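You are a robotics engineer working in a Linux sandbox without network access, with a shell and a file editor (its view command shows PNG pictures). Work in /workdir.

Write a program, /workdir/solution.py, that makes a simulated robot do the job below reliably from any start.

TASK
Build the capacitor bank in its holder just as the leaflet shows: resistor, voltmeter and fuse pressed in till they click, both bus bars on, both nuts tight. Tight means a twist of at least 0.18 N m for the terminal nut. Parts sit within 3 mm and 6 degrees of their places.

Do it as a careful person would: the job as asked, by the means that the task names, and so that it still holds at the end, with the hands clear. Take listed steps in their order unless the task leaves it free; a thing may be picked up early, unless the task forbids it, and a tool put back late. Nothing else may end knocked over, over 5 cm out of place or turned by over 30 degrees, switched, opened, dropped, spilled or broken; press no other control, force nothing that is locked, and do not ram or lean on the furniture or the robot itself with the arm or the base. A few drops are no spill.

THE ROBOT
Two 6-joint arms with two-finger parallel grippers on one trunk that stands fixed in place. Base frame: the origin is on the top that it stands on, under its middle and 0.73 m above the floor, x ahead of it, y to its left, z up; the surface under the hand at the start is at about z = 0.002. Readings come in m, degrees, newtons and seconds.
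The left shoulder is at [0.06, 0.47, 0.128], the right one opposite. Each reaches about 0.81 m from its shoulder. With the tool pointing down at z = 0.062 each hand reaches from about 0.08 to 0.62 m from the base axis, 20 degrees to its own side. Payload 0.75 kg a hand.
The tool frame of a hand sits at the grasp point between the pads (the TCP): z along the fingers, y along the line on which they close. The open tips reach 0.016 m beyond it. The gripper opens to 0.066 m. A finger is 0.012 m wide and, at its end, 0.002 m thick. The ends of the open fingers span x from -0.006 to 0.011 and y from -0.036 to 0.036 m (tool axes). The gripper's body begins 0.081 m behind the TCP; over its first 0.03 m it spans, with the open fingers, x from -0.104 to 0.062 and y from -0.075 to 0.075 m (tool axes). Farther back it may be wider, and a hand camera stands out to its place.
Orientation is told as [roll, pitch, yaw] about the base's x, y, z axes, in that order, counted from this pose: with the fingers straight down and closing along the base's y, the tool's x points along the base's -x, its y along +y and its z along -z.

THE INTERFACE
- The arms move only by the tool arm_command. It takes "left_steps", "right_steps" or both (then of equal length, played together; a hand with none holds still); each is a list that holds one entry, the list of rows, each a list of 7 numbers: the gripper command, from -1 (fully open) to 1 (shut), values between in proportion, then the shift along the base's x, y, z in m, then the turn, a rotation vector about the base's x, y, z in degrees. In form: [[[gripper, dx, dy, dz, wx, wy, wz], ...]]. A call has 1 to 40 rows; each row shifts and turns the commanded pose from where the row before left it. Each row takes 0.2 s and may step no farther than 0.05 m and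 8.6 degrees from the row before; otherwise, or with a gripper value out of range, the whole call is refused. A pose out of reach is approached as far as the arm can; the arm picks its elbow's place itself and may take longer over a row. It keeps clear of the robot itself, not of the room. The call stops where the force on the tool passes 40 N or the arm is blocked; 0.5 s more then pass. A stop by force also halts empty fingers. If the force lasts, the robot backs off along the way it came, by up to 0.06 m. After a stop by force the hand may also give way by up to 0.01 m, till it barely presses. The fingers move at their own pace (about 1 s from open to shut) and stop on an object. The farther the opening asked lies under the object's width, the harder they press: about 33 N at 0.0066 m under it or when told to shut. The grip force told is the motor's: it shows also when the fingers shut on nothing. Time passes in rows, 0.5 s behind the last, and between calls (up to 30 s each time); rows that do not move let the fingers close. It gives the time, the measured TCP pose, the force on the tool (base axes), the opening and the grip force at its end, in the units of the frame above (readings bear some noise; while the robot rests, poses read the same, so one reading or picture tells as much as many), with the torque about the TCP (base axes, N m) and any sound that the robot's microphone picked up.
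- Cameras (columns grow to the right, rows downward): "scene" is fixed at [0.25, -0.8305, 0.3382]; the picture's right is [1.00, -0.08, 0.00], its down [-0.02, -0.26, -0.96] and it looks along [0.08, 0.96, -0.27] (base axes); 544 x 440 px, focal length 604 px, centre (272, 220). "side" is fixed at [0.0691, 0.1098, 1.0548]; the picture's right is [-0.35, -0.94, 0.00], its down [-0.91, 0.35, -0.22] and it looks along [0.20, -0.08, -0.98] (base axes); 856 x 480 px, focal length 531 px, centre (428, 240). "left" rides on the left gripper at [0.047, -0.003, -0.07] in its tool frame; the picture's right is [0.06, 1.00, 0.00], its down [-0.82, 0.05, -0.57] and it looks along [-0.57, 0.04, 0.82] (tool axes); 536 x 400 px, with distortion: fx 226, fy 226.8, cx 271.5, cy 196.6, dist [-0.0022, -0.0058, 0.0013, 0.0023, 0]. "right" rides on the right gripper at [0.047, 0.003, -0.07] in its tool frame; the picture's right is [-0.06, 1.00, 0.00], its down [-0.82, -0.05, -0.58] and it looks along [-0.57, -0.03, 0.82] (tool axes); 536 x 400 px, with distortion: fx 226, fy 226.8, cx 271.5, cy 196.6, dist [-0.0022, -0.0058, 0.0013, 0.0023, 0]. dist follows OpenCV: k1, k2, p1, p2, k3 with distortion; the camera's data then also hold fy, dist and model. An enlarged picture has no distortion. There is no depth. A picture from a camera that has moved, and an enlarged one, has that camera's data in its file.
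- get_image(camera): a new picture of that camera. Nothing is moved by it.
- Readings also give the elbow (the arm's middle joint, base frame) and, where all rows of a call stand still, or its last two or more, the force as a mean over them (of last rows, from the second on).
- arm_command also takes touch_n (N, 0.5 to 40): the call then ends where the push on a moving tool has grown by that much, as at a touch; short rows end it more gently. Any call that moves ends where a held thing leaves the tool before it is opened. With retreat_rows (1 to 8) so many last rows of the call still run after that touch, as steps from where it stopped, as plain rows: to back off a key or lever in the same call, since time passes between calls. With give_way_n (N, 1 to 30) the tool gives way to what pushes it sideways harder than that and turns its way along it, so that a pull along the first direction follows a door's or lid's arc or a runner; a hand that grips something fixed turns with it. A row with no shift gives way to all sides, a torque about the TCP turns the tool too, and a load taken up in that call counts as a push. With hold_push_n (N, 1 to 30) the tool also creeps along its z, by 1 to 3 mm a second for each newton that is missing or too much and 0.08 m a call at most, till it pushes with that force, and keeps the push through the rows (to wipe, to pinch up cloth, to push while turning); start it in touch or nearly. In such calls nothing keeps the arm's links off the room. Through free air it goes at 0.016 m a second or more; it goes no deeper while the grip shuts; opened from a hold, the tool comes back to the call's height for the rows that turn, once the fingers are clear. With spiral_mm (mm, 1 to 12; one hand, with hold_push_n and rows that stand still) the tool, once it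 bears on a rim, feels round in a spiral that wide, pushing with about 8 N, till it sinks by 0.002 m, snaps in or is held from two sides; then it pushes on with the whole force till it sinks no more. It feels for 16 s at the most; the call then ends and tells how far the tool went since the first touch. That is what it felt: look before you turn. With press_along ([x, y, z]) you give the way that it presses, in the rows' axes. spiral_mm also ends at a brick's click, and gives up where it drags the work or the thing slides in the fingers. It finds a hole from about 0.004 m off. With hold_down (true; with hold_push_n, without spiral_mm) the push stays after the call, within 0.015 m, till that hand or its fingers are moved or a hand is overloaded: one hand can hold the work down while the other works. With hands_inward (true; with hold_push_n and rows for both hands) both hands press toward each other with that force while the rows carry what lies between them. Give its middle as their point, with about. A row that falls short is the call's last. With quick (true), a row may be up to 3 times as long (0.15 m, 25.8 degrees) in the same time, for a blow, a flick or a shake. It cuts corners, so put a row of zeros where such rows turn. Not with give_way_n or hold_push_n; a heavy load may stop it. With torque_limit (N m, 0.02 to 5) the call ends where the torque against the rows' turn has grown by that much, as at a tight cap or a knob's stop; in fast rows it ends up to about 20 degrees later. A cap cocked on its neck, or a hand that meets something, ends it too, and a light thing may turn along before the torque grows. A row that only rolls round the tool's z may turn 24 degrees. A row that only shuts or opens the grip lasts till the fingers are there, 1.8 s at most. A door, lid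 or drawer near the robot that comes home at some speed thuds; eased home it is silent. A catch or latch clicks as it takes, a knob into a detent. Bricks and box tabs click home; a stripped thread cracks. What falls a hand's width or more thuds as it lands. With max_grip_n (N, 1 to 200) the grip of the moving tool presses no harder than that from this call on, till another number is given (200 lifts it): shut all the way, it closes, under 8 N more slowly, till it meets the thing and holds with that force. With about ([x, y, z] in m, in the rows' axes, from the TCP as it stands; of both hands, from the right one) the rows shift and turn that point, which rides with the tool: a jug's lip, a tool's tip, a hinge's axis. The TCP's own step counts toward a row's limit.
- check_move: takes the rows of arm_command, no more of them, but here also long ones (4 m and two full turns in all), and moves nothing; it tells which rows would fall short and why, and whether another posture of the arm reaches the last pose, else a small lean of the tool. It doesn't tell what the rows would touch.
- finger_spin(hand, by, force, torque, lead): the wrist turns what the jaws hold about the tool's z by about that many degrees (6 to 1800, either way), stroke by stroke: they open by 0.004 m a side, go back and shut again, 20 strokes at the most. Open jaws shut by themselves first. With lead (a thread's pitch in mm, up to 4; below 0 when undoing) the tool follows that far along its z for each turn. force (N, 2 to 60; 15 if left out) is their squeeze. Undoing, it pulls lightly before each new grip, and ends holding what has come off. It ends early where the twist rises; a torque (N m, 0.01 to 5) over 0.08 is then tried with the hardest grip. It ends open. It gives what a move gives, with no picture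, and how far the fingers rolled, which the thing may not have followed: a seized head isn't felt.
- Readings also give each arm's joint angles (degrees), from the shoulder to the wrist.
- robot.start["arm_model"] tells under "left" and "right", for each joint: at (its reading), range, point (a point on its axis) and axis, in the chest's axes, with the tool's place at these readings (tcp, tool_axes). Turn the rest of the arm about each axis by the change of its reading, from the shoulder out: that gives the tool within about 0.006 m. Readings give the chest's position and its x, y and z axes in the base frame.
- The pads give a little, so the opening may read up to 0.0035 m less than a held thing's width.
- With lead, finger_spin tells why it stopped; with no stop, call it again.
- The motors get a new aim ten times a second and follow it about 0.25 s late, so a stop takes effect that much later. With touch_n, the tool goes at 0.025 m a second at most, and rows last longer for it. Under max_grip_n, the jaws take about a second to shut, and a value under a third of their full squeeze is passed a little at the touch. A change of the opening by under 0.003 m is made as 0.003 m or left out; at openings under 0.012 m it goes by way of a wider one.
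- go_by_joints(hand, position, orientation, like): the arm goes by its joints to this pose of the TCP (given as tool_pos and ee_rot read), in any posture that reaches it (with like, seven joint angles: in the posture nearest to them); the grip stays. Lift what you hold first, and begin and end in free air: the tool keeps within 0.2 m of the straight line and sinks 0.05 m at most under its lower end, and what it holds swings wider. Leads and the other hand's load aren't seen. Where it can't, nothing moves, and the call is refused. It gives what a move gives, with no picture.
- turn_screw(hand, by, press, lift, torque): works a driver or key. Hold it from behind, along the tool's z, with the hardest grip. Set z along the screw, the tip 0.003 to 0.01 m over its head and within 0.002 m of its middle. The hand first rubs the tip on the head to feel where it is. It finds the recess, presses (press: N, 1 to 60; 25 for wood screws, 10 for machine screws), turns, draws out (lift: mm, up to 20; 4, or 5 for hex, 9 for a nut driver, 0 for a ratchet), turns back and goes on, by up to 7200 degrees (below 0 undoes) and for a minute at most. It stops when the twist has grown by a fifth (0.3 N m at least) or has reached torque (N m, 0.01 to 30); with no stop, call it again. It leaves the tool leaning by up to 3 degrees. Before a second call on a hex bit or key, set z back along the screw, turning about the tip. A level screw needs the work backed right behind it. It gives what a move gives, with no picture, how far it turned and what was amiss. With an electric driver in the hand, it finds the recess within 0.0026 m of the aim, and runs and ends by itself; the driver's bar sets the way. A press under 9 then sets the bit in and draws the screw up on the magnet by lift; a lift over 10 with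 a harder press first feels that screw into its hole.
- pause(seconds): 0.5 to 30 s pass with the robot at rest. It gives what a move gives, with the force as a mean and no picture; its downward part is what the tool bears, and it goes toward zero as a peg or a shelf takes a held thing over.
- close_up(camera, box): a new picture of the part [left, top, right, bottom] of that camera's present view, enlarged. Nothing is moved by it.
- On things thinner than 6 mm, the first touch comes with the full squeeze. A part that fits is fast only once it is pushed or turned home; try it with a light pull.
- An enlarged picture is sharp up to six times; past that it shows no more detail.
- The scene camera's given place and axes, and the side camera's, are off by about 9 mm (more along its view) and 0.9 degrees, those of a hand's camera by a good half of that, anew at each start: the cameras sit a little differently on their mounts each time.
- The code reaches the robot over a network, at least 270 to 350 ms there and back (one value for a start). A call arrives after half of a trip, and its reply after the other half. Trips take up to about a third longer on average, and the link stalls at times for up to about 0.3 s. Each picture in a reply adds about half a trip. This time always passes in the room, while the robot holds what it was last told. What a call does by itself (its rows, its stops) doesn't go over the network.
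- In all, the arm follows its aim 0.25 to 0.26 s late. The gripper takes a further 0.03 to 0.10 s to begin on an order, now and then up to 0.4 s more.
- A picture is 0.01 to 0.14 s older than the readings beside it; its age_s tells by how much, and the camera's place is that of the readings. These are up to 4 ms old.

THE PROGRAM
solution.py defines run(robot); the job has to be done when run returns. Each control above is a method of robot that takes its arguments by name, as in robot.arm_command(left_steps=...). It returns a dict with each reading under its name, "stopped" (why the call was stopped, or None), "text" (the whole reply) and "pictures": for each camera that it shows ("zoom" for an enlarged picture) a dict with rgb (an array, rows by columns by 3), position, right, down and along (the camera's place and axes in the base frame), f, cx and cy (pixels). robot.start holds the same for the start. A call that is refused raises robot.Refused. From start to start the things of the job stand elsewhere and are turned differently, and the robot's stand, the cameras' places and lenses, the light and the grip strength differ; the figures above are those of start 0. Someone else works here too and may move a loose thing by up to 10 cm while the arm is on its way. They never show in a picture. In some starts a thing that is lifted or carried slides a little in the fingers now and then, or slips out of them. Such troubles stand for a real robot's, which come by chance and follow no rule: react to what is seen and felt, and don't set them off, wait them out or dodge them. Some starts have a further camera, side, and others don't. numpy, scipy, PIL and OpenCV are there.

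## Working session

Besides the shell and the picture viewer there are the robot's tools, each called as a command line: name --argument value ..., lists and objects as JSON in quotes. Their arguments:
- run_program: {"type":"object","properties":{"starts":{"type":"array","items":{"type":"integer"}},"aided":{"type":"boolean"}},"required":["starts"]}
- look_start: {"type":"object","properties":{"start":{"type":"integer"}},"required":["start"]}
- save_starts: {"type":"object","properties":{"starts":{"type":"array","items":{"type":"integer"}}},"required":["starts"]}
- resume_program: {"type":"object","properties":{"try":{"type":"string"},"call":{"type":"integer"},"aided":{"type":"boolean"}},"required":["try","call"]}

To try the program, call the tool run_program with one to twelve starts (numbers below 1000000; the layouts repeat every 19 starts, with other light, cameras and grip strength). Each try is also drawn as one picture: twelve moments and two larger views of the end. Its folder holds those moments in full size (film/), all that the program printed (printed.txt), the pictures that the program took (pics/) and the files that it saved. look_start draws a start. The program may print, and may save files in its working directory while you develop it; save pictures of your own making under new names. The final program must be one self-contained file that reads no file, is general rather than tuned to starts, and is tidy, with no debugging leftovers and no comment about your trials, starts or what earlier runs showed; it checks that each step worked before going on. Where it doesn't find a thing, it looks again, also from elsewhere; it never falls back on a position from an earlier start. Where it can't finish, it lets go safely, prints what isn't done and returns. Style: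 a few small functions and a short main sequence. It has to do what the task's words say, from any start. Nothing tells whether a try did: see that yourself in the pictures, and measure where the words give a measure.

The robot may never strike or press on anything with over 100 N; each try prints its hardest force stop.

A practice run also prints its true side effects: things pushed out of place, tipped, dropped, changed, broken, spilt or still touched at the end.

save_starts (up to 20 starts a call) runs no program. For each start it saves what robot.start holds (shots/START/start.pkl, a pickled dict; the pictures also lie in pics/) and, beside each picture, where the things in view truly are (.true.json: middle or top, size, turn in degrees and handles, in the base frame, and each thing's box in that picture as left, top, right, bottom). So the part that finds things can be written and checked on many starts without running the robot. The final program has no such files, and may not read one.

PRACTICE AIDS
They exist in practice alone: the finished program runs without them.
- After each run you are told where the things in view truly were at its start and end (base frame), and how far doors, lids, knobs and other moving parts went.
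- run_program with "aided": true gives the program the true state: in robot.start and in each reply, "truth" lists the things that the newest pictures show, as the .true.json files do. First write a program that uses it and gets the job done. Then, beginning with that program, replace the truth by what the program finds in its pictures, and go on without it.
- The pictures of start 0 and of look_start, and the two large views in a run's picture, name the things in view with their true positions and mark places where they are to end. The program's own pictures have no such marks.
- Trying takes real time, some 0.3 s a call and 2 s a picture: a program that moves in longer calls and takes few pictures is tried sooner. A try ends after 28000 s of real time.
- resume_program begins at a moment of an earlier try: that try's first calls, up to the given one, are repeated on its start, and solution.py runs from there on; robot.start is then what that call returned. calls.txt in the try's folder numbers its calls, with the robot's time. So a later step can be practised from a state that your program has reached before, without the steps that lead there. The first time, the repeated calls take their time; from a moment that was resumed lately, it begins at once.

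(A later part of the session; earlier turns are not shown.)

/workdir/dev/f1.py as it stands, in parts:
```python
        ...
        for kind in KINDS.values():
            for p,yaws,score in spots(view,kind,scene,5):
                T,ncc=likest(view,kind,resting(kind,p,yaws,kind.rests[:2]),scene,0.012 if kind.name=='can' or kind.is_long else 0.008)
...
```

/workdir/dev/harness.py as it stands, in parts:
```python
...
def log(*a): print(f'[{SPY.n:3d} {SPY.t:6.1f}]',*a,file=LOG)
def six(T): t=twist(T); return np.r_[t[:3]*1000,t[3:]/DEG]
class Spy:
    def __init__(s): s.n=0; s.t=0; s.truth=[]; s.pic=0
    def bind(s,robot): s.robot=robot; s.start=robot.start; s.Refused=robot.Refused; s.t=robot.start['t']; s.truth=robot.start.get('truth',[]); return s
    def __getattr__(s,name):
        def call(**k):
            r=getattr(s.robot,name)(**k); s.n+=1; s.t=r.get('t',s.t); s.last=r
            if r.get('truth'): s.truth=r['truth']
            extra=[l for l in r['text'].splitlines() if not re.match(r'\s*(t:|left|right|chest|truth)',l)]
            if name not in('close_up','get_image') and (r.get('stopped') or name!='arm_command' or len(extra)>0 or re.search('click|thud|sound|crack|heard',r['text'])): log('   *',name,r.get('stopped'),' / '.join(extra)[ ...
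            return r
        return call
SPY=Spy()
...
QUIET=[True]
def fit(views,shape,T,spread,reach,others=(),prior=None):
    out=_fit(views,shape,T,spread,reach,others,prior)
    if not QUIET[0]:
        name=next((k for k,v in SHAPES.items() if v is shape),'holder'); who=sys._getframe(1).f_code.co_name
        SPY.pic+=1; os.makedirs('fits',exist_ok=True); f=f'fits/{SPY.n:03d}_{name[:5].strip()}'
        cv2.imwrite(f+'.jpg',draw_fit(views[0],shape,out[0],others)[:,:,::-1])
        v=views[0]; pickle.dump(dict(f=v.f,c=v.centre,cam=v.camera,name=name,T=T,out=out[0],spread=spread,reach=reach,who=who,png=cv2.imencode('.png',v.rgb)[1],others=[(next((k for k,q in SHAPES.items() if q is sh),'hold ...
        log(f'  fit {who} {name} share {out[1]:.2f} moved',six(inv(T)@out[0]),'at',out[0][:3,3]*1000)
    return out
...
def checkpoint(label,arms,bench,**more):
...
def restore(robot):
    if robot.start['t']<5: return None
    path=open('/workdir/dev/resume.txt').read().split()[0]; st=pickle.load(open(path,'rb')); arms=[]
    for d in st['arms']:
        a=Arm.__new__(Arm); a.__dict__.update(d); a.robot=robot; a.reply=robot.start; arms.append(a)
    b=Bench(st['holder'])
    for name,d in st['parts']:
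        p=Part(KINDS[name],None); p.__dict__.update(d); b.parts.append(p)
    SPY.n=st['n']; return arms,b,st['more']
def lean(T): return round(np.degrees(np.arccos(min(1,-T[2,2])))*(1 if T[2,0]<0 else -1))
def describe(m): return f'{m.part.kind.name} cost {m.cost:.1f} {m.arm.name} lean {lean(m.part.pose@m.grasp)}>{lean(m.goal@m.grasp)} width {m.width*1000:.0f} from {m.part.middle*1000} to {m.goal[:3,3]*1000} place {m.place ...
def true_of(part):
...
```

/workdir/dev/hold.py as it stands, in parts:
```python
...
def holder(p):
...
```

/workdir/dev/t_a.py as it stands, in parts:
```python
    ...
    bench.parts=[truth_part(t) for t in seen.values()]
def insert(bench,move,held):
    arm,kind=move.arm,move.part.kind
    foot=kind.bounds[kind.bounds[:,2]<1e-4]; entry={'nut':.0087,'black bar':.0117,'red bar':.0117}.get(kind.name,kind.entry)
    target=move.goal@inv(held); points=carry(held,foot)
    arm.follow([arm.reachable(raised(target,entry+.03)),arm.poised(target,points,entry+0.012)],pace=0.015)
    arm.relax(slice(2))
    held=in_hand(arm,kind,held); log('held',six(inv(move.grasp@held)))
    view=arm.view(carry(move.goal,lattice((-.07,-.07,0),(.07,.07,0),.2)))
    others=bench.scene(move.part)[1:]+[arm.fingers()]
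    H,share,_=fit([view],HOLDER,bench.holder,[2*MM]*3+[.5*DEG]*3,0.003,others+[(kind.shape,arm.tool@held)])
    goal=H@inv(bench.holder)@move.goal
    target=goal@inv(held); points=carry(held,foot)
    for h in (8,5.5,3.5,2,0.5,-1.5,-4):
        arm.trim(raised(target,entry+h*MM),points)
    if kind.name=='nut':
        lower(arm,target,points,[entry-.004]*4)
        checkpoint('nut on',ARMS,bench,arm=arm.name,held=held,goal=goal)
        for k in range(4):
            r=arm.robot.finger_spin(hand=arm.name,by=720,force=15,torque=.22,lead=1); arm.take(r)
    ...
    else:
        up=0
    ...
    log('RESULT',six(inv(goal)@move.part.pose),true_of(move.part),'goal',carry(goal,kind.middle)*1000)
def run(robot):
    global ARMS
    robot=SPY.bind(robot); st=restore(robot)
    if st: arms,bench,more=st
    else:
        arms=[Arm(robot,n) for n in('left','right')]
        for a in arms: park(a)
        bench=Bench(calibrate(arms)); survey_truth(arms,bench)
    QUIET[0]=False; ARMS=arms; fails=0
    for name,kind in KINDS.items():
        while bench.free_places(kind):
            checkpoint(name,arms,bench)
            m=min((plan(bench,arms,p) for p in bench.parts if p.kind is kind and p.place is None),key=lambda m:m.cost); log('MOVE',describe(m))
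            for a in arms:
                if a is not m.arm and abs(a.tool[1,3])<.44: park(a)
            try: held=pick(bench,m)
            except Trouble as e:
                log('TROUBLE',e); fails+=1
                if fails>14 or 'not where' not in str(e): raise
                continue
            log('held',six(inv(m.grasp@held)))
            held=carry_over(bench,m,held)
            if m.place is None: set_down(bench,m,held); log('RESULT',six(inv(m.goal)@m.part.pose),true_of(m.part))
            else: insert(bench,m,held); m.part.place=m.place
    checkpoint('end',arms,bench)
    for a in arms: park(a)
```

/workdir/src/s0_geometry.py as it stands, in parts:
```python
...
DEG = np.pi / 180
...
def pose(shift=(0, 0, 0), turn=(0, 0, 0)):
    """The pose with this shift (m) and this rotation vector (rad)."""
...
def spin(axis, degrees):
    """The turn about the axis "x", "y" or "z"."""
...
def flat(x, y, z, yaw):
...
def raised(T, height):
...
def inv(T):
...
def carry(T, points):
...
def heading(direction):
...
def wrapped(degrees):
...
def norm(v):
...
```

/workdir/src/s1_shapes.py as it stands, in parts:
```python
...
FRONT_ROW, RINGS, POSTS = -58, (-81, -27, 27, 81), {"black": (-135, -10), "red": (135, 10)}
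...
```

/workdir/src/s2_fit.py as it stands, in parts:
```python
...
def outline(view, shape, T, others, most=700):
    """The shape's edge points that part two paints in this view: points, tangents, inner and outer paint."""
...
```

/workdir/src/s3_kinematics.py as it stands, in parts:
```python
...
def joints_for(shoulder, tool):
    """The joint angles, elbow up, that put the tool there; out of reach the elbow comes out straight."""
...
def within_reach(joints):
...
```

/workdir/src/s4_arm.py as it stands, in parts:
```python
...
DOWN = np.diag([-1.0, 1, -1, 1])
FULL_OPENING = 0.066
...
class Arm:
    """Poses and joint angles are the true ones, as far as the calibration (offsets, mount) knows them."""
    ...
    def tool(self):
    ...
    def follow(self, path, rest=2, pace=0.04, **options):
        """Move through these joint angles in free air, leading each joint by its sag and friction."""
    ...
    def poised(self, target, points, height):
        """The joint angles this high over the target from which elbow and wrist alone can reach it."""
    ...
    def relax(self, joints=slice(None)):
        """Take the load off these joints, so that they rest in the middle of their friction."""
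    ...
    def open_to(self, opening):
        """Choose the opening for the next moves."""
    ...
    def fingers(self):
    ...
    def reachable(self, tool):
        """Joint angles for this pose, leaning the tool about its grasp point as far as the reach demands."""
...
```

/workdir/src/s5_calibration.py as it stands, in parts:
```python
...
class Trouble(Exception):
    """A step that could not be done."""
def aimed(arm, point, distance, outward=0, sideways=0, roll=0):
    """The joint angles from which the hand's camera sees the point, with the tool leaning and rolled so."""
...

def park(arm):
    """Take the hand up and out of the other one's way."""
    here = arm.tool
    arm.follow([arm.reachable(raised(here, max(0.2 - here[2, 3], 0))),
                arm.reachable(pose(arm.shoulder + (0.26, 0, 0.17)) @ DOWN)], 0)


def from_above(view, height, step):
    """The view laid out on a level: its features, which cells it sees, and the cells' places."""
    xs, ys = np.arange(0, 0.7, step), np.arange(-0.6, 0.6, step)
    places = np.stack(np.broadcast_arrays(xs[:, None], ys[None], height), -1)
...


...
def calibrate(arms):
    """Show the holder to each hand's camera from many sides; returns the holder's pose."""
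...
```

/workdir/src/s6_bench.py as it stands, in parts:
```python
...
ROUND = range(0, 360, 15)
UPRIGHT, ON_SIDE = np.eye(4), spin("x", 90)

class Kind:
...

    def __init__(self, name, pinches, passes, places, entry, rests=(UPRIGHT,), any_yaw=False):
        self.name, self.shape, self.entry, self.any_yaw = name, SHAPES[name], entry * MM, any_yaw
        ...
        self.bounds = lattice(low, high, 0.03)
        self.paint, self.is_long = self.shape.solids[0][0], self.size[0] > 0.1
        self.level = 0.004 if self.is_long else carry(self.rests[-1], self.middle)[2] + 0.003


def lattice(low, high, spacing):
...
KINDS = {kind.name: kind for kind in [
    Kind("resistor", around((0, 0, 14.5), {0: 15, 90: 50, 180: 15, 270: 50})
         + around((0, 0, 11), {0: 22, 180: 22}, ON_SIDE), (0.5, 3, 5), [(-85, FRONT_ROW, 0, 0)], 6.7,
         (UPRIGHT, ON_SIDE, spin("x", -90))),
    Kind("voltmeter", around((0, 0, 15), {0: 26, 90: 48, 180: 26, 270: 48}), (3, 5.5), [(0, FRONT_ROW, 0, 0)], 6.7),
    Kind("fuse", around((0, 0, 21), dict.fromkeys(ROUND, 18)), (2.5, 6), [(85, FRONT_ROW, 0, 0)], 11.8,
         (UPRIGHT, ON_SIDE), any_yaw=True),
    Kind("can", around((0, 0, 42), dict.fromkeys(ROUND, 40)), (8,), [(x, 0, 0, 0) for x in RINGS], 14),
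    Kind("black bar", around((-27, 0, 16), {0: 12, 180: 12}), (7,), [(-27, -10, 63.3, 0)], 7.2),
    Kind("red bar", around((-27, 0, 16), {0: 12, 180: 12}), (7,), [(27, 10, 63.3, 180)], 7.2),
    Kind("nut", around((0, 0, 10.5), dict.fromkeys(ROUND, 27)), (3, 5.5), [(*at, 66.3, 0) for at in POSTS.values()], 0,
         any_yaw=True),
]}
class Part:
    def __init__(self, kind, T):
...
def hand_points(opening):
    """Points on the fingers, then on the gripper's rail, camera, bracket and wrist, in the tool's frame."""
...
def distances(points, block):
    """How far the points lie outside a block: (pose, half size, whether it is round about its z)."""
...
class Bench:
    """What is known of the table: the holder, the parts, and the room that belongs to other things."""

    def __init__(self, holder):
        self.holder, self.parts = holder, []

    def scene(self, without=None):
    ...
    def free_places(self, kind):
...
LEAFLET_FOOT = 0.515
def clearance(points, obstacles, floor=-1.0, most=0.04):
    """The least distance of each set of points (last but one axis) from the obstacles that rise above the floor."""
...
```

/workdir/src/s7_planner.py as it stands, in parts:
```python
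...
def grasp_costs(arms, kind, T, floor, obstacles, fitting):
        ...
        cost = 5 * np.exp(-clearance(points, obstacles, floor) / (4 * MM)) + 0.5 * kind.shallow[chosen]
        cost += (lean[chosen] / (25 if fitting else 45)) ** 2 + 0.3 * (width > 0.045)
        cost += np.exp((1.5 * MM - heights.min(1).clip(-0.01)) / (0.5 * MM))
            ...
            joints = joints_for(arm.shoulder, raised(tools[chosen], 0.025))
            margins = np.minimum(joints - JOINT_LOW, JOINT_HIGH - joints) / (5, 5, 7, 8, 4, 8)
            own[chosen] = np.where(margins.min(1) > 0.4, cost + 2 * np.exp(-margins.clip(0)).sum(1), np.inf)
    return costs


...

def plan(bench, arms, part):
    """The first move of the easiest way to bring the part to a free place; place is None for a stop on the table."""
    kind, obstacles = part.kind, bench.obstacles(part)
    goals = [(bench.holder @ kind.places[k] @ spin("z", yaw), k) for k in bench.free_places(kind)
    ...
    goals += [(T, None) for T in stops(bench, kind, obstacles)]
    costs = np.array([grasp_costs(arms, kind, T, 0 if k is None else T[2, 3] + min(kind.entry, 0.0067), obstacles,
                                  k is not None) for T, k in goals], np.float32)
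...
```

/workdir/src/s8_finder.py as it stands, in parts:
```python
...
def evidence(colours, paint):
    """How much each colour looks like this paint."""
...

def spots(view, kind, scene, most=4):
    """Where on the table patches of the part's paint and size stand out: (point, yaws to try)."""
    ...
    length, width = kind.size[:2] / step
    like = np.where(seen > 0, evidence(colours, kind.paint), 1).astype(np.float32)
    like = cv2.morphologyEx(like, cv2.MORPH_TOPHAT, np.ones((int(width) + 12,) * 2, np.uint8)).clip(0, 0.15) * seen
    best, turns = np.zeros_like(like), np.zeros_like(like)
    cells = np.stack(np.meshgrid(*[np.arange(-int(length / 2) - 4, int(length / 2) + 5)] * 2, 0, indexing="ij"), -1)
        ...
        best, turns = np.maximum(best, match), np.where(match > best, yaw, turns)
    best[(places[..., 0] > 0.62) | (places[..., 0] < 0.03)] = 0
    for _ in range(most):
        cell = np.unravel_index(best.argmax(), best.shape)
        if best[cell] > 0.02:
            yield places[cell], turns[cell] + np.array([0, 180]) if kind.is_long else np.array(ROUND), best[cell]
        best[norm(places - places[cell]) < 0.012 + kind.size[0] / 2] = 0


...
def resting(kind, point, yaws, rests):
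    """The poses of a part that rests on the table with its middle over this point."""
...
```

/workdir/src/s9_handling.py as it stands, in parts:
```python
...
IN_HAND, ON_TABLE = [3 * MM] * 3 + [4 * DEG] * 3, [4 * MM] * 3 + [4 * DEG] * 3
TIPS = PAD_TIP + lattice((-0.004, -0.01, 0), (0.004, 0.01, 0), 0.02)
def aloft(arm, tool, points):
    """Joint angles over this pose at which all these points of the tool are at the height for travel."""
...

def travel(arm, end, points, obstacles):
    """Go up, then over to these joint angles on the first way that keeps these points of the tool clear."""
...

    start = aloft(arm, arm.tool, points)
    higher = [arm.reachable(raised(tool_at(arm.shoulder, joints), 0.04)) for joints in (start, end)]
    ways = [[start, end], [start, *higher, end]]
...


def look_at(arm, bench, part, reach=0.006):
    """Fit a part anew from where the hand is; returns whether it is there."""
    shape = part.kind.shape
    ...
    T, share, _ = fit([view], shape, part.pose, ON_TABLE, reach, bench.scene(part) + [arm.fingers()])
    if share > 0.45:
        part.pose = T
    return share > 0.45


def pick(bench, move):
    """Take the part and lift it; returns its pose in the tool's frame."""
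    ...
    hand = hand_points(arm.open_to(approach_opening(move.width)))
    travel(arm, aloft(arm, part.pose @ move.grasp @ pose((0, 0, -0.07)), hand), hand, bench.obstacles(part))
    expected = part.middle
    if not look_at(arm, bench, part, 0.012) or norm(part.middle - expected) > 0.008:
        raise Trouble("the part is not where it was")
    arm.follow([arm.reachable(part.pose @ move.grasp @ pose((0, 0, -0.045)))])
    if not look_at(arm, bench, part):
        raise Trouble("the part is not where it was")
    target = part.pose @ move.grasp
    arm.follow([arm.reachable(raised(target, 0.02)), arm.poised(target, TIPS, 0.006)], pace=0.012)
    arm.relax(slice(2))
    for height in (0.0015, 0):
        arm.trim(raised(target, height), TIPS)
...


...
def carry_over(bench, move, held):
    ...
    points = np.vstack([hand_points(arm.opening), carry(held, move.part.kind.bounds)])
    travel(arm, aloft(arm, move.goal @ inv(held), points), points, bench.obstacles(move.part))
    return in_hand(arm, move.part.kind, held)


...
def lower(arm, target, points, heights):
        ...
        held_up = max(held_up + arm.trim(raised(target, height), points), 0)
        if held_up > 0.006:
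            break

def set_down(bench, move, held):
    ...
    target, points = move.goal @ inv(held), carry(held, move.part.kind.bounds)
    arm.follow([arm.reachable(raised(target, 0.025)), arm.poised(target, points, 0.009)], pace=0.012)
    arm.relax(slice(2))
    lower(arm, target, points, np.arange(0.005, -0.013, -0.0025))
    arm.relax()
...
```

View /workdir/pics/a.png

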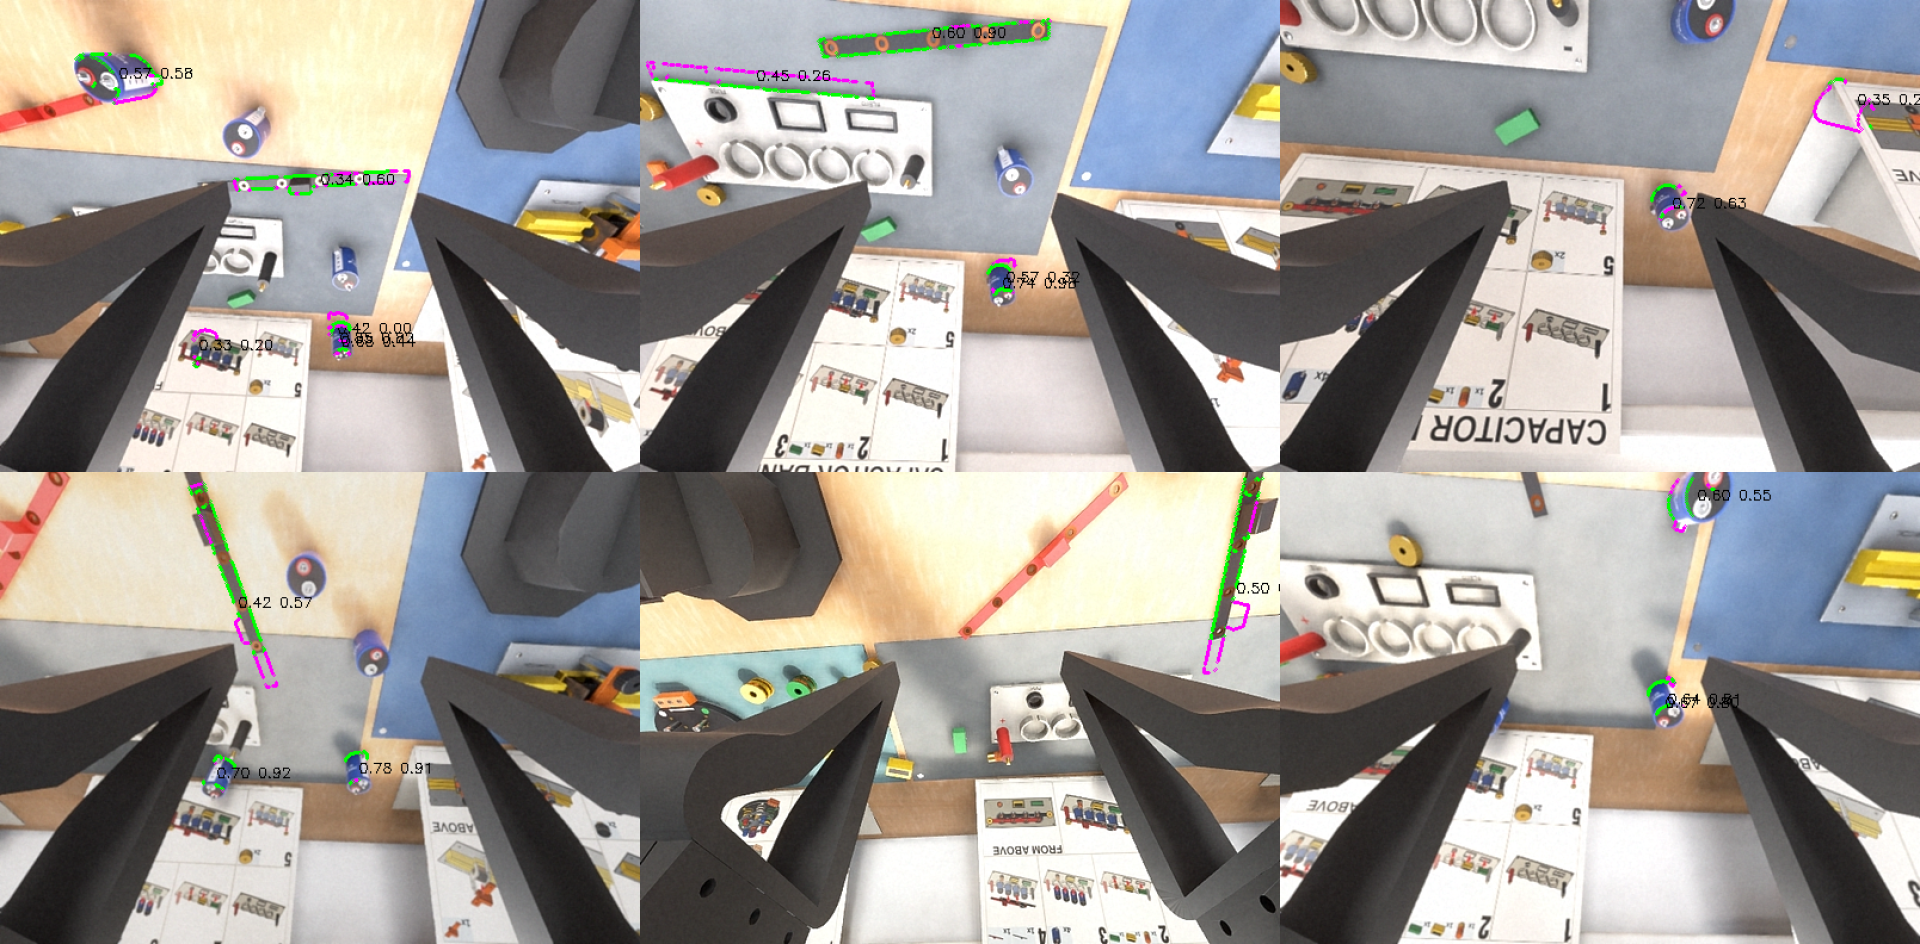

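```bash
cd /workdir && mkdir -p bak && cp -r src bak/src_$(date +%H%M) && python3 - <<'EOF'
def sub(p,a,b,n=1):
    s=open(p).read(); assert a in s,(p,a); open(p,'w').write(s.replace(a,b))
sub('src/s5_calibration.py','np.arange(0, 0.7, step), np.arange(-0.6, 0.6, step)','np.arange(-0.06, 0.66, step), np.arange(-0.62, 0.62, step)')
p='src/s8_finder.py'
sub(p,'''    like = np.where(seen > 0, evidence(colours, kind.paint), 1).astype(np.float32)
    like = cv2.morphologyEx(like, cv2.MORPH_TOPHAT, np.ones((int(width) + 12,) * 2, np.uint8)).clip(0, 0.15) * seen
''','''    like = np.where(seen > 0, evidence(colours, kind.paint), -1).astype(np.float32)
    like = cv2.morphologyEx(like, cv2.MORPH_CLOSE, np.ones((int(0.8 * width) | 1,) * 2, np.uint8))
    like = cv2.morphologyEx(like + 2 - 2 * seen, cv2.MORPH_TOPHAT, np.ones((int(width + 16) | 1,) * 2, np.uint8))
    like = 0.15 * np.tanh(like / 0.15) * seen
''')
sub(p,'''def spots(view, kind, scene, most=4):''','''def spots(view, kind, scene, allowed, most):''')
sub(p,'''    best[(places[..., 0] > 0.62) | (places[..., 0] < 0.03)] = 0
''','''    steep = view.camera[2, 3] > 0.7 * norm(places[..., :2] - view.camera[:2, 3])
    best *= allowed(places) & steep
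''')
sub(p,'''np.array(ROUND), best[cell]''','''np.array(ROUND)''')
open(p,'a').write('''

def recognise(view, kind, point, yaws, scene):
    """The pose of a part of this kind near the point, its correlation and the found share of its outline."""
    T, match = likest(view, kind, resting(kind, point, yaws, kind.rests), scene, 0.005 + 0.2 * min(kind.size[0], 0.05))
    T, share, _ = fit([view], kind.shape, T, ON_TABLE, 0.004, scene)
    return T, match, share


def viewpoint(bench, kind, T):
    """An arm and its joint angles for a clear, slanting look at a part; long parts are seen from their side."""
    middle, tilts = carry(T, kind.middle), np.array([-35, -20, 0, 35])
    backs = np.array([pose((-0.015, 0, -0.125 / np.cos(tilt * DEG))) for tilt in tilts])
    tools = (pose(middle) @ spin("z", ROUND)[:, None] @ spin("y", tilts) @ DOWN @ backs).reshape(-1, 4, 4)
    eyes = carry(tools, bench.arms[0].mount[:3, 3])
    sights = (eyes - middle) / norm(eyes - middle)[:, None]
    cost = np.abs(np.arccos(sights[:, 2]) - 0.35)
    if kind.is_long or kind.name == "resistor":
        cost = 5 * (0.45 - np.abs(np.cross(sights, T[:3, 0])[:, 2])).clip(0) - np.abs(tools[:, :3, 1] @ T[:3, 0])
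    obstacles = bench.obstacles()
    cost += 2 * np.exp(-clearance(middle + sights[:, None] * np.arange(0.02, 0.12, 0.01)[:, None], obstacles) / 0.01)
    cost += 10 * np.exp(-clearance(carry(tools, hand_points(FULL_OPENING)), obstacles) / 0.008)
    cost += sum(np.exp(-norm(eyes - eye) / 0.04) for eye in bench.failed_looks)
    options = []
    for arm in bench.arms:
        joints = joints_for(arm.shoulder, tools)
        effort = np.abs(joints - arm.joints).max(1) / 300 + 0.3 * is_parked(arm)
        options += zip(np.where(within_reach(joints), cost + effort, np.inf), [arm] * len(tools), joints)
    return min(options, key=lambda option: option[0])


def examine(bench, kind, T):
    """Take a close look at what may be a part, and note it if it is one."""
    cost, arm, joints = viewpoint(bench, kind, T)
    if cost > 8:
        return
    travel(bench, arm, joints, hand_points(arm.open_to(FULL_OPENING)))
    middle, scene = carry(T, kind.middle), bench.scene() + [arm.fingers()]
    view = arm.view(None if kind.is_long else middle + lattice(*[[side * (0.012 + kind.size.max() / 2)] * 3 for side in (-1, 1)], 1))
    near = spots(view, kind, scene, lambda p: norm(p - middle) < 0.13, 1) if kind.is_long else [(middle, np.array(ROUND))]
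    for point, yaws in near:
        T, _, _ = recognise(view, kind, point, yaws, scene)
        T, match = likest(view, kind, T @ kind.lookalikes, scene, 0.001)
        T, share, _ = fit([view], kind.shape, T, ON_TABLE, 0.003, scene)
        if share > 0.65 and match > 0.45:
            return bench.parts.append(Part(kind, T))
    bench.failed_looks.append(view.camera[:3, 3])


def glimpses(bench, arm, joints, wide):
    """What looks like the missing parts in a picture from there: (score, kind, pose)."""
    def allowed(places):
        x, y = places[..., 0], places[..., 1] - bench.holder[1, 3]
        return (x > 0.03) & (x < np.where(np.abs(y) < 0.11, LEAFLET_FOOT, 0.6)) & (wide | (y > -0.37) & (y < 0.45))

    travel(bench, arm, joints, hand_points(arm.open_to(FULL_OPENING)))
    view, scene, found = arm.view(), bench.scene() + [arm.fingers()], []
    for kind in bench.missing():
        for point, yaws in spots(view, kind, scene, allowed, 2 + len(kind.places)):
            T, match, share = recognise(view, kind, point, yaws, scene)
            found.append((match + share, kind, T))
    return found


def searches(bench):
    """Rounds of looks: first around the place where a part was lost, then over the whole table in several ways."""
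    def over(x, y, roll=0):
        arm = bench.arms[int(y < 0)]
        return arm, arm.reachable(flat(x, y, 0.27, roll) @ DOWN)

    if bench.lost is not None:
        arm = bench.arms[int(bench.lost[1] < 0)]
        yield [(arm, aimed(arm, bench.lost * (1, 1, 0), 0.27, 0, 0, roll)) for roll in (-45, 45)]
    for rows in (((0.11, 0.2), (0.28, 0.2), (0.44, 0.18)), ((0.44, 0.3), (0.36, 0.06), (0.2, 0.08), (0.22, 0.36))):
        yield [over(x, side * y) for side in (1, -1) for x, y in rows[::side]]
    yield [over(x, side * y, -side * 90) for side in (1, -1) for x in (0.18, 0.4) for y in (0.04, 0.2, 0.38)]


def find_parts(bench):
    """Look till every part is known."""
    for count, looks in enumerate(searches(bench)):
        if not bench.missing():
            break
        found = [glimpse for arm, joints in looks for glimpse in glimpses(bench, arm, joints, count != 0 or bench.lost is not None)]
        tried = []
        for score, kind, T in sorted(found, key=lambda f: (f[0] < 1.25, -f[1].size.max(), -f[0])):
            middle = carry(T, kind.middle)
            known = [distances(middle, (p.pose @ pose(p.kind.middle), p.kind.size / 2, False)) < 0.003 for p in bench.parts]
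            known += [other is kind and norm(middle - point) < 0.015 for other, point in tried]
            if score > 0.9 and kind in bench.missing() and not any(known):
                examine(bench, kind, T)
                tried.append((kind, middle))
    bench.lost = None
''')
p='src/s6_bench.py'
sub(p,'''    def __init__(self, holder):
        self.holder, self.parts = holder, []
''','''    def __init__(self, arms, holder):
        self.arms, self.holder, self.parts = arms, holder, []
        self.lost, self.failed_looks = None, []

    def missing(self):
        return [kind for kind in KINDS.values() if sum(part.kind is kind for part in self.parts) < len(kind.places)]

    def forget(self, part):
        self.parts.remove(part)
        self.lost = part.middle
''')
sub(p,'''places, entry, rests=(UPRIGHT,), any_yaw=False):''','''places, entry, flips, rests=(UPRIGHT,), any_yaw=False):''')
sub(p,'''        self.paint, self.is_long''','''        self.lookalikes = pose(self.middle * (1, 0, 1)) @ np.array([UPRIGHT, *flips]) @ pose(-self.middle * (1, 0, 1))
        self.paint, self.is_long''')
sub(p,'''         (UPRIGHT, ON_SIDE, spin("x", -90))),''','''         [spin(axis, 180) for axis in "xyz"], (UPRIGHT, ON_SIDE)),''')
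sub(p,'[(0, FRONT_ROW, 0, 0)], 6.7),','[(0, FRONT_ROW, 0, 0)], 6.7,\n         [ABOUT_FACE]),')
sub(p,'''         (UPRIGHT, ON_SIDE), any_yaw=True),''','''         [spin("x", 180)], (UPRIGHT, ON_SIDE), any_yaw=True),''')
sub(p,'for x in RINGS], 14),','for x in RINGS], 14,\n         spin("z", range(10, 360, 10))),')
sub(p,'63.3, 0)], 7.2),','63.3, 0)], 11.7, [ABOUT_FACE]),')
sub(p,'63.3, 180)], 7.2),','63.3, 180)], 11.7, [ABOUT_FACE]),')
sub(p,'''for at in POSTS.values()], 0,
         any_yaw=True),''','''for at in POSTS.values()],
         8.7, [], any_yaw=True),''')
sub(p,'UPRIGHT, ON_SIDE = np.eye(4), spin("x", 90)','UPRIGHT, ON_SIDE, ABOUT_FACE = np.eye(4), spin("x", 90), spin("z", 180)')
p='src/s7_planner.py'
sub(p,'def plan(bench, arms, part):','def plan(bench, part):')
sub(p,'kind, obstacles = part.kind, bench.obstacles(part)','arms, kind, obstacles = bench.arms, part.kind, bench.obstacles(part)')
sub(p,'T[2, 3] + min(kind.entry, 0.0067), obstacles','T[2, 3] + 0.0067 * (kind.name != "nut"), obstacles')
sub(p,'''        cost += (lean[chosen]''','''        cost += (lean[chosen]''')
sub(p,'''(5, 5, 7, 8, 4, 8)''','''(5, 5, 7, 8, 4, 8)
            margins[:, 4] = np.minimum(margins[:, 4], (joints[:, 4] - 20) / 10)''')
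p='src/s5_calibration.py'
sub(p,'''def park(arm):
    """Take the hand up and out of the other one's way."""
    here = arm.tool
    arm.follow([arm.reachable(raised(here, max(0.2 - here[2, 3], 0))),
                arm.reachable(pose(arm.shoulder + (0.26, 0, 0.17)) @ DOWN)], 0)
''','''PARKING = np.array([0.26, 0, 0.17])


def is_parked(arm):
    return norm(arm.tool[:3, 3] - arm.shoulder - PARKING) < 0.05


def park(arm):
    """Take the hand up and out of the other one's way."""
    if not is_parked(arm):
        arm.follow([arm.reachable(raised(arm.tool, max(0.2 - arm.tool[2, 3], 0))),
                    arm.reachable(pose(arm.shoulder + PARKING) @ DOWN)], 0)
''')
p='src/s9_handling.py'
sub(p,'def travel(arm, end, points, obstacles):','def travel(bench, arm, end, points, without=None):')
sub(p,'''    start = aloft(arm, arm.tool, points)
''','''    park(bench.arms[arm is bench.arms[0]])
    start, obstacles = aloft(arm, arm.tool, points), bench.obstacles(without)
''')
sub(p,'travel(arm, aloft(arm, part.pose @ move.grasp @ pose((0, 0, -0.07)), hand), hand, bench.obstacles(part))','travel(bench, arm, aloft(arm, part.pose @ move.grasp @ pose((0, 0, -0.07)), hand), hand, part)')
sub(p,'travel(arm, aloft(arm, move.goal @ inv(held), points), points, bench.obstacles(move.part))','travel(bench, arm, aloft(arm, move.goal @ inv(held), points), points, move.part)')
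sub(p,'''    arm.follow([arm.reachable(raised(target, 0.02)), arm.poised(target, TIPS, 0.006)], pace=0.012)
    arm.relax(slice(2))
''','''    come_down(arm, target, TIPS, 0.005)
''')
sub(p,'''    arm.follow([arm.reachable(raised(target, 0.025)), arm.poised(target, points, 0.009)], pace=0.012)
    arm.relax(slice(2))
''','''    come_down(arm, target, points, 0.009)
''')
sub(p,'''def look_at(''','''def come_down(arm, target, points, height):
    """Go to this height over the target, ending with a sinking elbow and the shoulder at rest."""
    arm.follow([arm.reachable(raised(target, height + 0.018)), arm.poised(target, points, height + 0.007),
                arm.poised(target, points, height)], rest=1, pace=0.012)
    arm.relax(slice(2))


def look_at(''')
sub(p,'''        if held_up > 0.006:''','''        if held_up > 0.006 + 0.01 * (height > 0.002):''')
sub(p,'''    if not look_at(arm, bench, part, 0.012) or norm(part.middle - expected) > 0.008:
        raise Trouble("the part is not where it was")
''','''    look_at(arm, bench, part, 0.01)
    if norm(part.middle - expected) > 0.008:
        raise Trouble("the part has moved")
''')
sub(p,'''    if not look_at(arm, bench, part):
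        raise Trouble("the part is not where it was")
''','''    look_at(arm, bench, part)
''')
sub(p,'''    if not look_at(arm, bench, part):
        raise Trouble("the part did not stay where it was put")
''','''    look_at(arm, bench, part)
''')
sub(p,'''    if share > 0.45:
        part.pose = T
    return share > 0.45
''','''    if share < 0.5:
        bench.forget(part)
        raise Trouble(f"the {part.kind.name} is not where it was")
    part.pose = T
''')
sub(p,'"""Fit a part anew from where the hand is; returns whether it is there."""','"""Fit a part anew from where the hand is."""')
p='dev/harness.py'
sub(p,"b=Bench(st['holder'])","b=Bench(arms,st['holder'])")
sub(p,'''    if not QUIET[0]:
''','''    if not QUIET[0] and sys._getframe(1).f_code.co_name!='recognise':
''')
sub(p,"if r.get('truth'): s.truth=r['truth']","if r.get('truth'): s.truth=r['truth']; s.watch()")
sub(p,"    def __getattr__(s,name):","""    def watch(s):
        for t in s.truth:
            if 'centre' in t and t['name'] not in('leaflet',):
                old=s.known.setdefault(t['name'],[]); c=np.array(t['centre']); key=(c,t['yaw'],t.get('tilt'))
                if not any(norm(o[0]-c)<.0025 and abs(wrapped(o[1]-t['yaw']))<6 for o in old):
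                    old.append(key)
                    if s.t>105 and c[2]<.06 and not QUIET[0]: log('      TRUTH',t['name'],c*1000,t['yaw'],t.get('tilt'))
    def __getattr__(s,name):""")
sub(p,"s.truth=[]; s.pic=0","s.truth=[]; s.pic=0; s.known={}")
sub(p,"robot.start.get('truth',[]); return s","robot.start.get('truth',[]); s.watch(); return s")
open(p,'a').write('''_ex=examine
def examine(bench,kind,T):
    n=len(bench.parts); _ex(bench,kind,T); ok=len(bench.parts)>n
    log('EXAMINE',kind.name,carry(T,kind.middle)*1000,'->',*((bench.parts[-1].middle*1000,round(heading(bench.parts[-1].pose[:,2 if kind.name=='fuse' else 0])),bench.parts[-1].pose[2,:3],true_of(bench.parts[-1])) if ok else ['NO']))
_lk=likest
def likest(*a):
    r=_lk(*a)
    if sys._getframe(1).f_code.co_name!='recognise': log(f'  likest {r[1]:.2f}')
    return r
_gl=glimpses
def glimpses(*a):
    r=_gl(*a); log('GLIMPSES',' '.join(f'{k.name[:3]}:{s:.2f}({T[0,3]:.2f},{T[1,3]:.2f})' for s,k,T in r if s>.9)); return r
''')
p='dev/t_a.py'
s=open(p).read()
s=s[s.index('def insert'):s.index('def run')]+'''def run(robot):
    global ARMS
    robot=SPY.bind(robot); st=restore(robot)
    if st: arms,bench,more=st
    else:
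        arms=[Arm(robot,n) for n in('left','right')]
        for a in arms: park(a)
        bench=Bench(arms,calibrate(arms))
    QUIET[0]=False; ARMS=arms; fails=0
    for name,kind in KINDS.items():
        while bench.free_places(kind):
            checkpoint(name,arms,bench)
            find_parts(bench)
            m=min((plan(bench,p) for p in bench.parts if p.kind is kind and p.place is None),key=lambda m:m.cost); log('MOVE',describe(m))
            try:
                held=pick(bench,m)
                log('held',six(inv(m.grasp@held)))
                held=carry_over(bench,m,held)
                if m.place is None: set_down(bench,m,held); log('RESULT',six(inv(m.goal)@m.part.pose),true_of(m.part))
                else: insert(bench,m,held); m.part.place=m.place
            except Trouble as e:
                log('TROUBLE',e); fails+=1
                if fails>6 or not('not where' in str(e) or 'moved' in str(e)): raise
    checkpoint('end',arms,bench)
    for a in arms: park(a)
'''
s=s.replace("entry={'nut':.0087,'black bar':.0117,'red bar':.0117}.get(kind.name,kind.entry)","entry=kind.entry")
s=s.replace('''    arm.follow([arm.reachable(raised(target,entry+.03)),arm.poised(target,points,entry+0.012)],pace=0.015)
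    arm.relax(slice(2))
''','''    come_down(arm,target,points,entry+0.012)
''')
open(p,'w').write(s)
sub('dev/f1.py','for p,yaws,score in spots(view,kind,scene,5):','for p,yaws in spots(view,kind,scene,lambda q:(q[...,0]>.03)&(q[...,0]<np.where(abs(q[...,1]-H[1,3])<.11,.515,.6))&(q[...,1]-H[1,3]>-.37)&(q[...,1]-H[1,3]<.45),2+len(kind.places)):\n                score=0')
EOF
cd dev; export OMP_NUM_THREADS=1 OPENBLAS_NUM_THREADS=1; (python3 f1.py 2 4 23 28 & python3 f1.py 31 34 35 44; wait) >/dev/null; python3 f2.py | sed 's#0.00/##g'; cd ..; python3 dev/build.py truthpose.py harness.py t_a.py
```

```text
resistor
    2:6x 0.87/1.00/-0 | 4:3x 0.84/1.00/-2 | 23:2x 0.86/1.00/178 | 28:5x 0.89/1.00/-1 | 31:3x 0.78/1.00/0 | 34:1x 0.80/1.00/1 | 35:3x 0.84/1.00/3 | 44:4x 0.83/1.00/-179
   false 117 44.5 0.37/0.48 (0.49,-0.39) | 31.3 0.42/0.42 (0.21,-0.23) | 28.3 0.41/0.42 (0.47,-0.32) | 28.4 0.44/0.38 (0.48,-0.32) | 28.5 0.42/0.34 (0.48,-0.32) | 23.3 0.49/0.28 (0.21,-0.35)
voltmeter
    2:4x 0.71/0.99/-1 | 4:2x 0.71/0.89/3 | 23:3x 0.69/0.90/3 | 28:3x 0.59/0.89/-2 | 31:5x 0.77/0.98/4 | 34:7x 0.70/0.94/0 | 35:4x 0.78/0.97/1 | 44:4x 0.67/0.49/-176
   false 99 2.1 0.65/0.62 (0.43,-0.15) | 23.4 0.45/0.54 (0.37,-0.33) | 28.2 0.51/0.44 (0.36,0.30) | 23.3 0.39/0.53 (0.45,-0.31) | 31.0 0.48/0.38 (0.43,0.37) | 31.3 0.54/0.31 (0.26,0.08)
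fuse
    2:3x 0.91/1.00/2 | 4:2x 0.85/0.99/1 | 23:2x 0.88/1.00/2 | 28:4x 0.80/0.89/1 | 31:3x 0.89/0.99/3 | 34:1x 0.71/0.77/-2 | 35:4x 0.85/1.00/0 | 44:3x 0.87/0.89/-4
   false 122 35.4 0.88/0.79 (0.34,-0.31) | 44.4 0.75/0.91 (0.20,-0.22) | 28.2 0.63/1.00 (0.43,0.14) | 2.4 0.85/0.76 (0.33,-0.36) | 4.3 0.72/0.74 (0.25,-0.33) | 44.5 0.80/0.62 (0.32,-0.41)
can
    2:3x 0.71/0.78/7 | 2:1x 0.58/0.75/-0 | 2:7x 0.82/0.99/13 | 2:4x 0.74/0.91/-6 | 4:7x 0.81/0.81/-1 | 4:4x 0.83/0.94/-0 | 4:4x 0.72/0.86/34 | 4:2x 0.64/0.68/6 | 23:7x 0.82/0.87/-1 | 23:6x 0.81/0.92/-0 | 23:6x 0.76/0.94/4 | 23:2x 0.61/0.72/6 | 28:5x 0.79/0.99/-1 | 28:1x 0.62/0.81/4 | 28:5x 0.79/1.00/3 | 28:3x 0.74/0.82/70 | 31:8x 0.72/0.84/40 | 31:4x 0.73/0.86/-12 | 31:2x 0.67/0.68/-5 | 31:3x 0.65/1.00/-2 | 34:4x 0.64/0.98/2 | 34:4x 0.71/0.96/-1 | 34:5x 0.79/0.97/-46 | 34:6x 0.87/0.94/-8 | 35:1x 0.64/0.57/0 | 35:6x 0.78/0.97/5 | 35:3x 0.58/0.98/-5 | 35:2x 0.74/0.99/-1 | 44:8x 0.77/0.96/1 | 44:7x 0.74/0.96/5 | 44:1x 0.61/0.55/-5 | 44:1x 0.68/0.50/-0
   false 77 28.0 0.63/0.32 (0.42,0.15) | 34.0 0.50/0.28 (0.53,0.30) | 34.3 0.50/0.28 (0.45,-0.39) | 34.3 0.45/0.26 (0.43,-0.39) | 2.3 0.44/0.17 (0.16,0.11) | 2.3 0.45/0.10 (0.17,0.12)
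black bar
    2:1x 0.60/0.90/-0 | 4:1x 0.73/0.96/-0 | 23:1x 0.71/0.77/0 | 28:2x 0.66/1.00/1 | 31:1x 0.72/1.00/0 | 34:1x 0.59/0.90/-1 | 35:3x 0.61/0.99/-179 | 44:1x 0.41/0.77/1
   false 125 34.1 0.56/0.61 (0.28,0.33) | 44.3 0.50/0.59 (0.17,0.11) | 34.0 0.40/0.58 (0.11,0.36) | 23.4 0.26/0.71 (0.29,-0.17) | 4.3 0.40/0.53 (0.18,-0.30) | 2.0 0.33/0.59 (0.22,0.22)
red bar
    2:2x 0.74/1.00/-0 | 4:1x 0.79/1.00/0 | 23:1x 0.75/1.00/-180 | 28:3x 0.79/0.96/0 | 31:1x 0.69/0.97/-0 | 34:2x 0.65/0.90/0 | 35:1x 0.82/0.98/1 | 44:1x 0.63/0.80/1
   false 101 31.4 0.67/0.79 (0.22,-0.18) | 31.0 0.64/0.71 (0.21,-0.12) | 35.0 0.60/0.69 (0.09,-0.04) | 2.5 0.69/0.54 (0.41,-0.32) | 34.2 0.58/0.64 (0.52,-0.14) | 34.5 0.64/0.57 (0.41,-0.36)
nut
    2:1x 0.59/0.58/119 | 2:4x 0.77/0.97/-155 | 4:3x 0.63/1.00/-178 | 4:2x 0.85/1.00/86 | 23:2x 0.84/1.00/-178 | 23:2x 0.83/1.00/86 | 28:1x 0.78/0.91/167 | 28:2x 0.81/0.80/34 | 31:3x 0.84/0.97/-8 | 31:3x 0.87/0.98/46 | 34:2x 0.66/1.00/43 | 34:2x 0.88/1.00/15 | 35:4x 0.82/0.88/32 | 35:5x 0.73/0.79/-65 | 44:2x 0.78/0.99/93 | 44:1x 0.76/0.92/166
   false 153 23.3 0.60/0.82 (0.46,-0.46) | 28.3 0.61/0.72 (0.47,-0.07) | 35.0 0.58/0.73 (0.23,0.41) | 2.4 0.71/0.56 (0.33,-0.37) | 35.4 0.71/0.55 (0.34,-0.31) | 35.3 0.66/0.59 (0.33,-0.31)
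1318 lines
```

```bash
cd /workdir; ls; ls src dev; wc -l src/*.py dev/*.py; ls runs | tail -20
```

```text
bak
dev
pics
runs
shots
solution.py
src
start0
survey.py
dev:
HH.pkl
P.pkl
PP.pkl
__pycache__
build.py
calib.py
coarse.py
core.py
data.py
dims.py
f1.py
f2.py
fing.py
fits.py
fr.py
harness.py
hcal.pkl
hcal.py
hcal2.py
hold.py
kin.pkl
kin0.py
kin1.pkl
kin1.py
kin2.py
kinlib.py
l2.py
lay.py
m1.py
m2.py
obs.pkl
p1.py
p10.py
p11.py
p12.py
p13.py
p14.py
p15.py
p16.py
p2.py
p3.py
p4.py
p5.py
p6.py
p7.py
p8.py
p9.py
parts.pkl
parts.py
pl.py
pobs.pkl
resume.txt
sheet.py
sv.py
t_a.py
t_b.py
t_ctl.py
t_hand.py
t_noise.py
t_survey.py
truthpose.py
v.py
x.py

src:
s0_geometry.py
s1_shapes.py
s2_fit.py
s3_kinematics.py
s4_arm.py
s5_calibration.py
s6_bench.py
s7_planner.py
s8_finder.py
s9_handling.py
    68 src/s0_geometry.py
   118 src/s1_shapes.py
   152 src/s2_fit.py
    46 src/s3_kinematics.py
   141 src/s4_arm.py
   126 src/s5_calibration.py
   155 src/s6_bench.py
    66 src/s7_planner.py
   178 src/s8_finder.py
   118 src/s9_handling.py
     4 dev/build.py
    45 dev/calib.py
    39 dev/coarse.py
    38 dev/core.py
    23 dev/data.py
    35 dev/dims.py
    20 dev/f1.py
    16 dev/f2.py
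    29 dev/fing.py
     8 dev/fits.py
    17 dev/fr.py
    81 dev/harness.py
    36 dev/hcal.py
     9 dev/hcal2.py
    30 dev/hold.py
    10 dev/kin0.py
    37 dev/kin1.py
     8 dev/kin2.py
    24 dev/kinlib.py
    14 dev/l2.py
    29 dev/lay.py
    22 dev/m1.py
    10 dev/m2.py
     4 dev/p1.py
     9 dev/p10.py
     5 dev/p11.py
    12 dev/p12.py
    21 dev/p13.py
    20 dev/p14.py
    11 dev/p15.py
     4 dev/p16.py
    22 dev/p2.py
    20 dev/p3.py
    38 dev/p4.py
    23 dev/p5.py
    20 dev/p6.py
    10 dev/p7.py
    35 dev/p8.py
     7 dev/p9.py
    50 dev/parts.py
    32 dev/pl.py
    17 dev/sheet.py
    14 dev/sv.py
    53 dev/t_a.py
    12 dev/t_b.py
    20 dev/t_ctl.py
    10 dev/t_hand.py
    18 dev/t_noise.py
    23 dev/t_survey.py
    10 dev/truthpose.py
    13 dev/v.py
    11 dev/x.py
  2296 total
009_start1
010_start0
011_start3
012_start3
012_start5
013_start2
013_start23
013_start28
013_start31
013_start34
013_start35
013_start4
013_start44
014_start0
015_start0
015_start2
016_start0
017_start0
017_start2
017_start7
```

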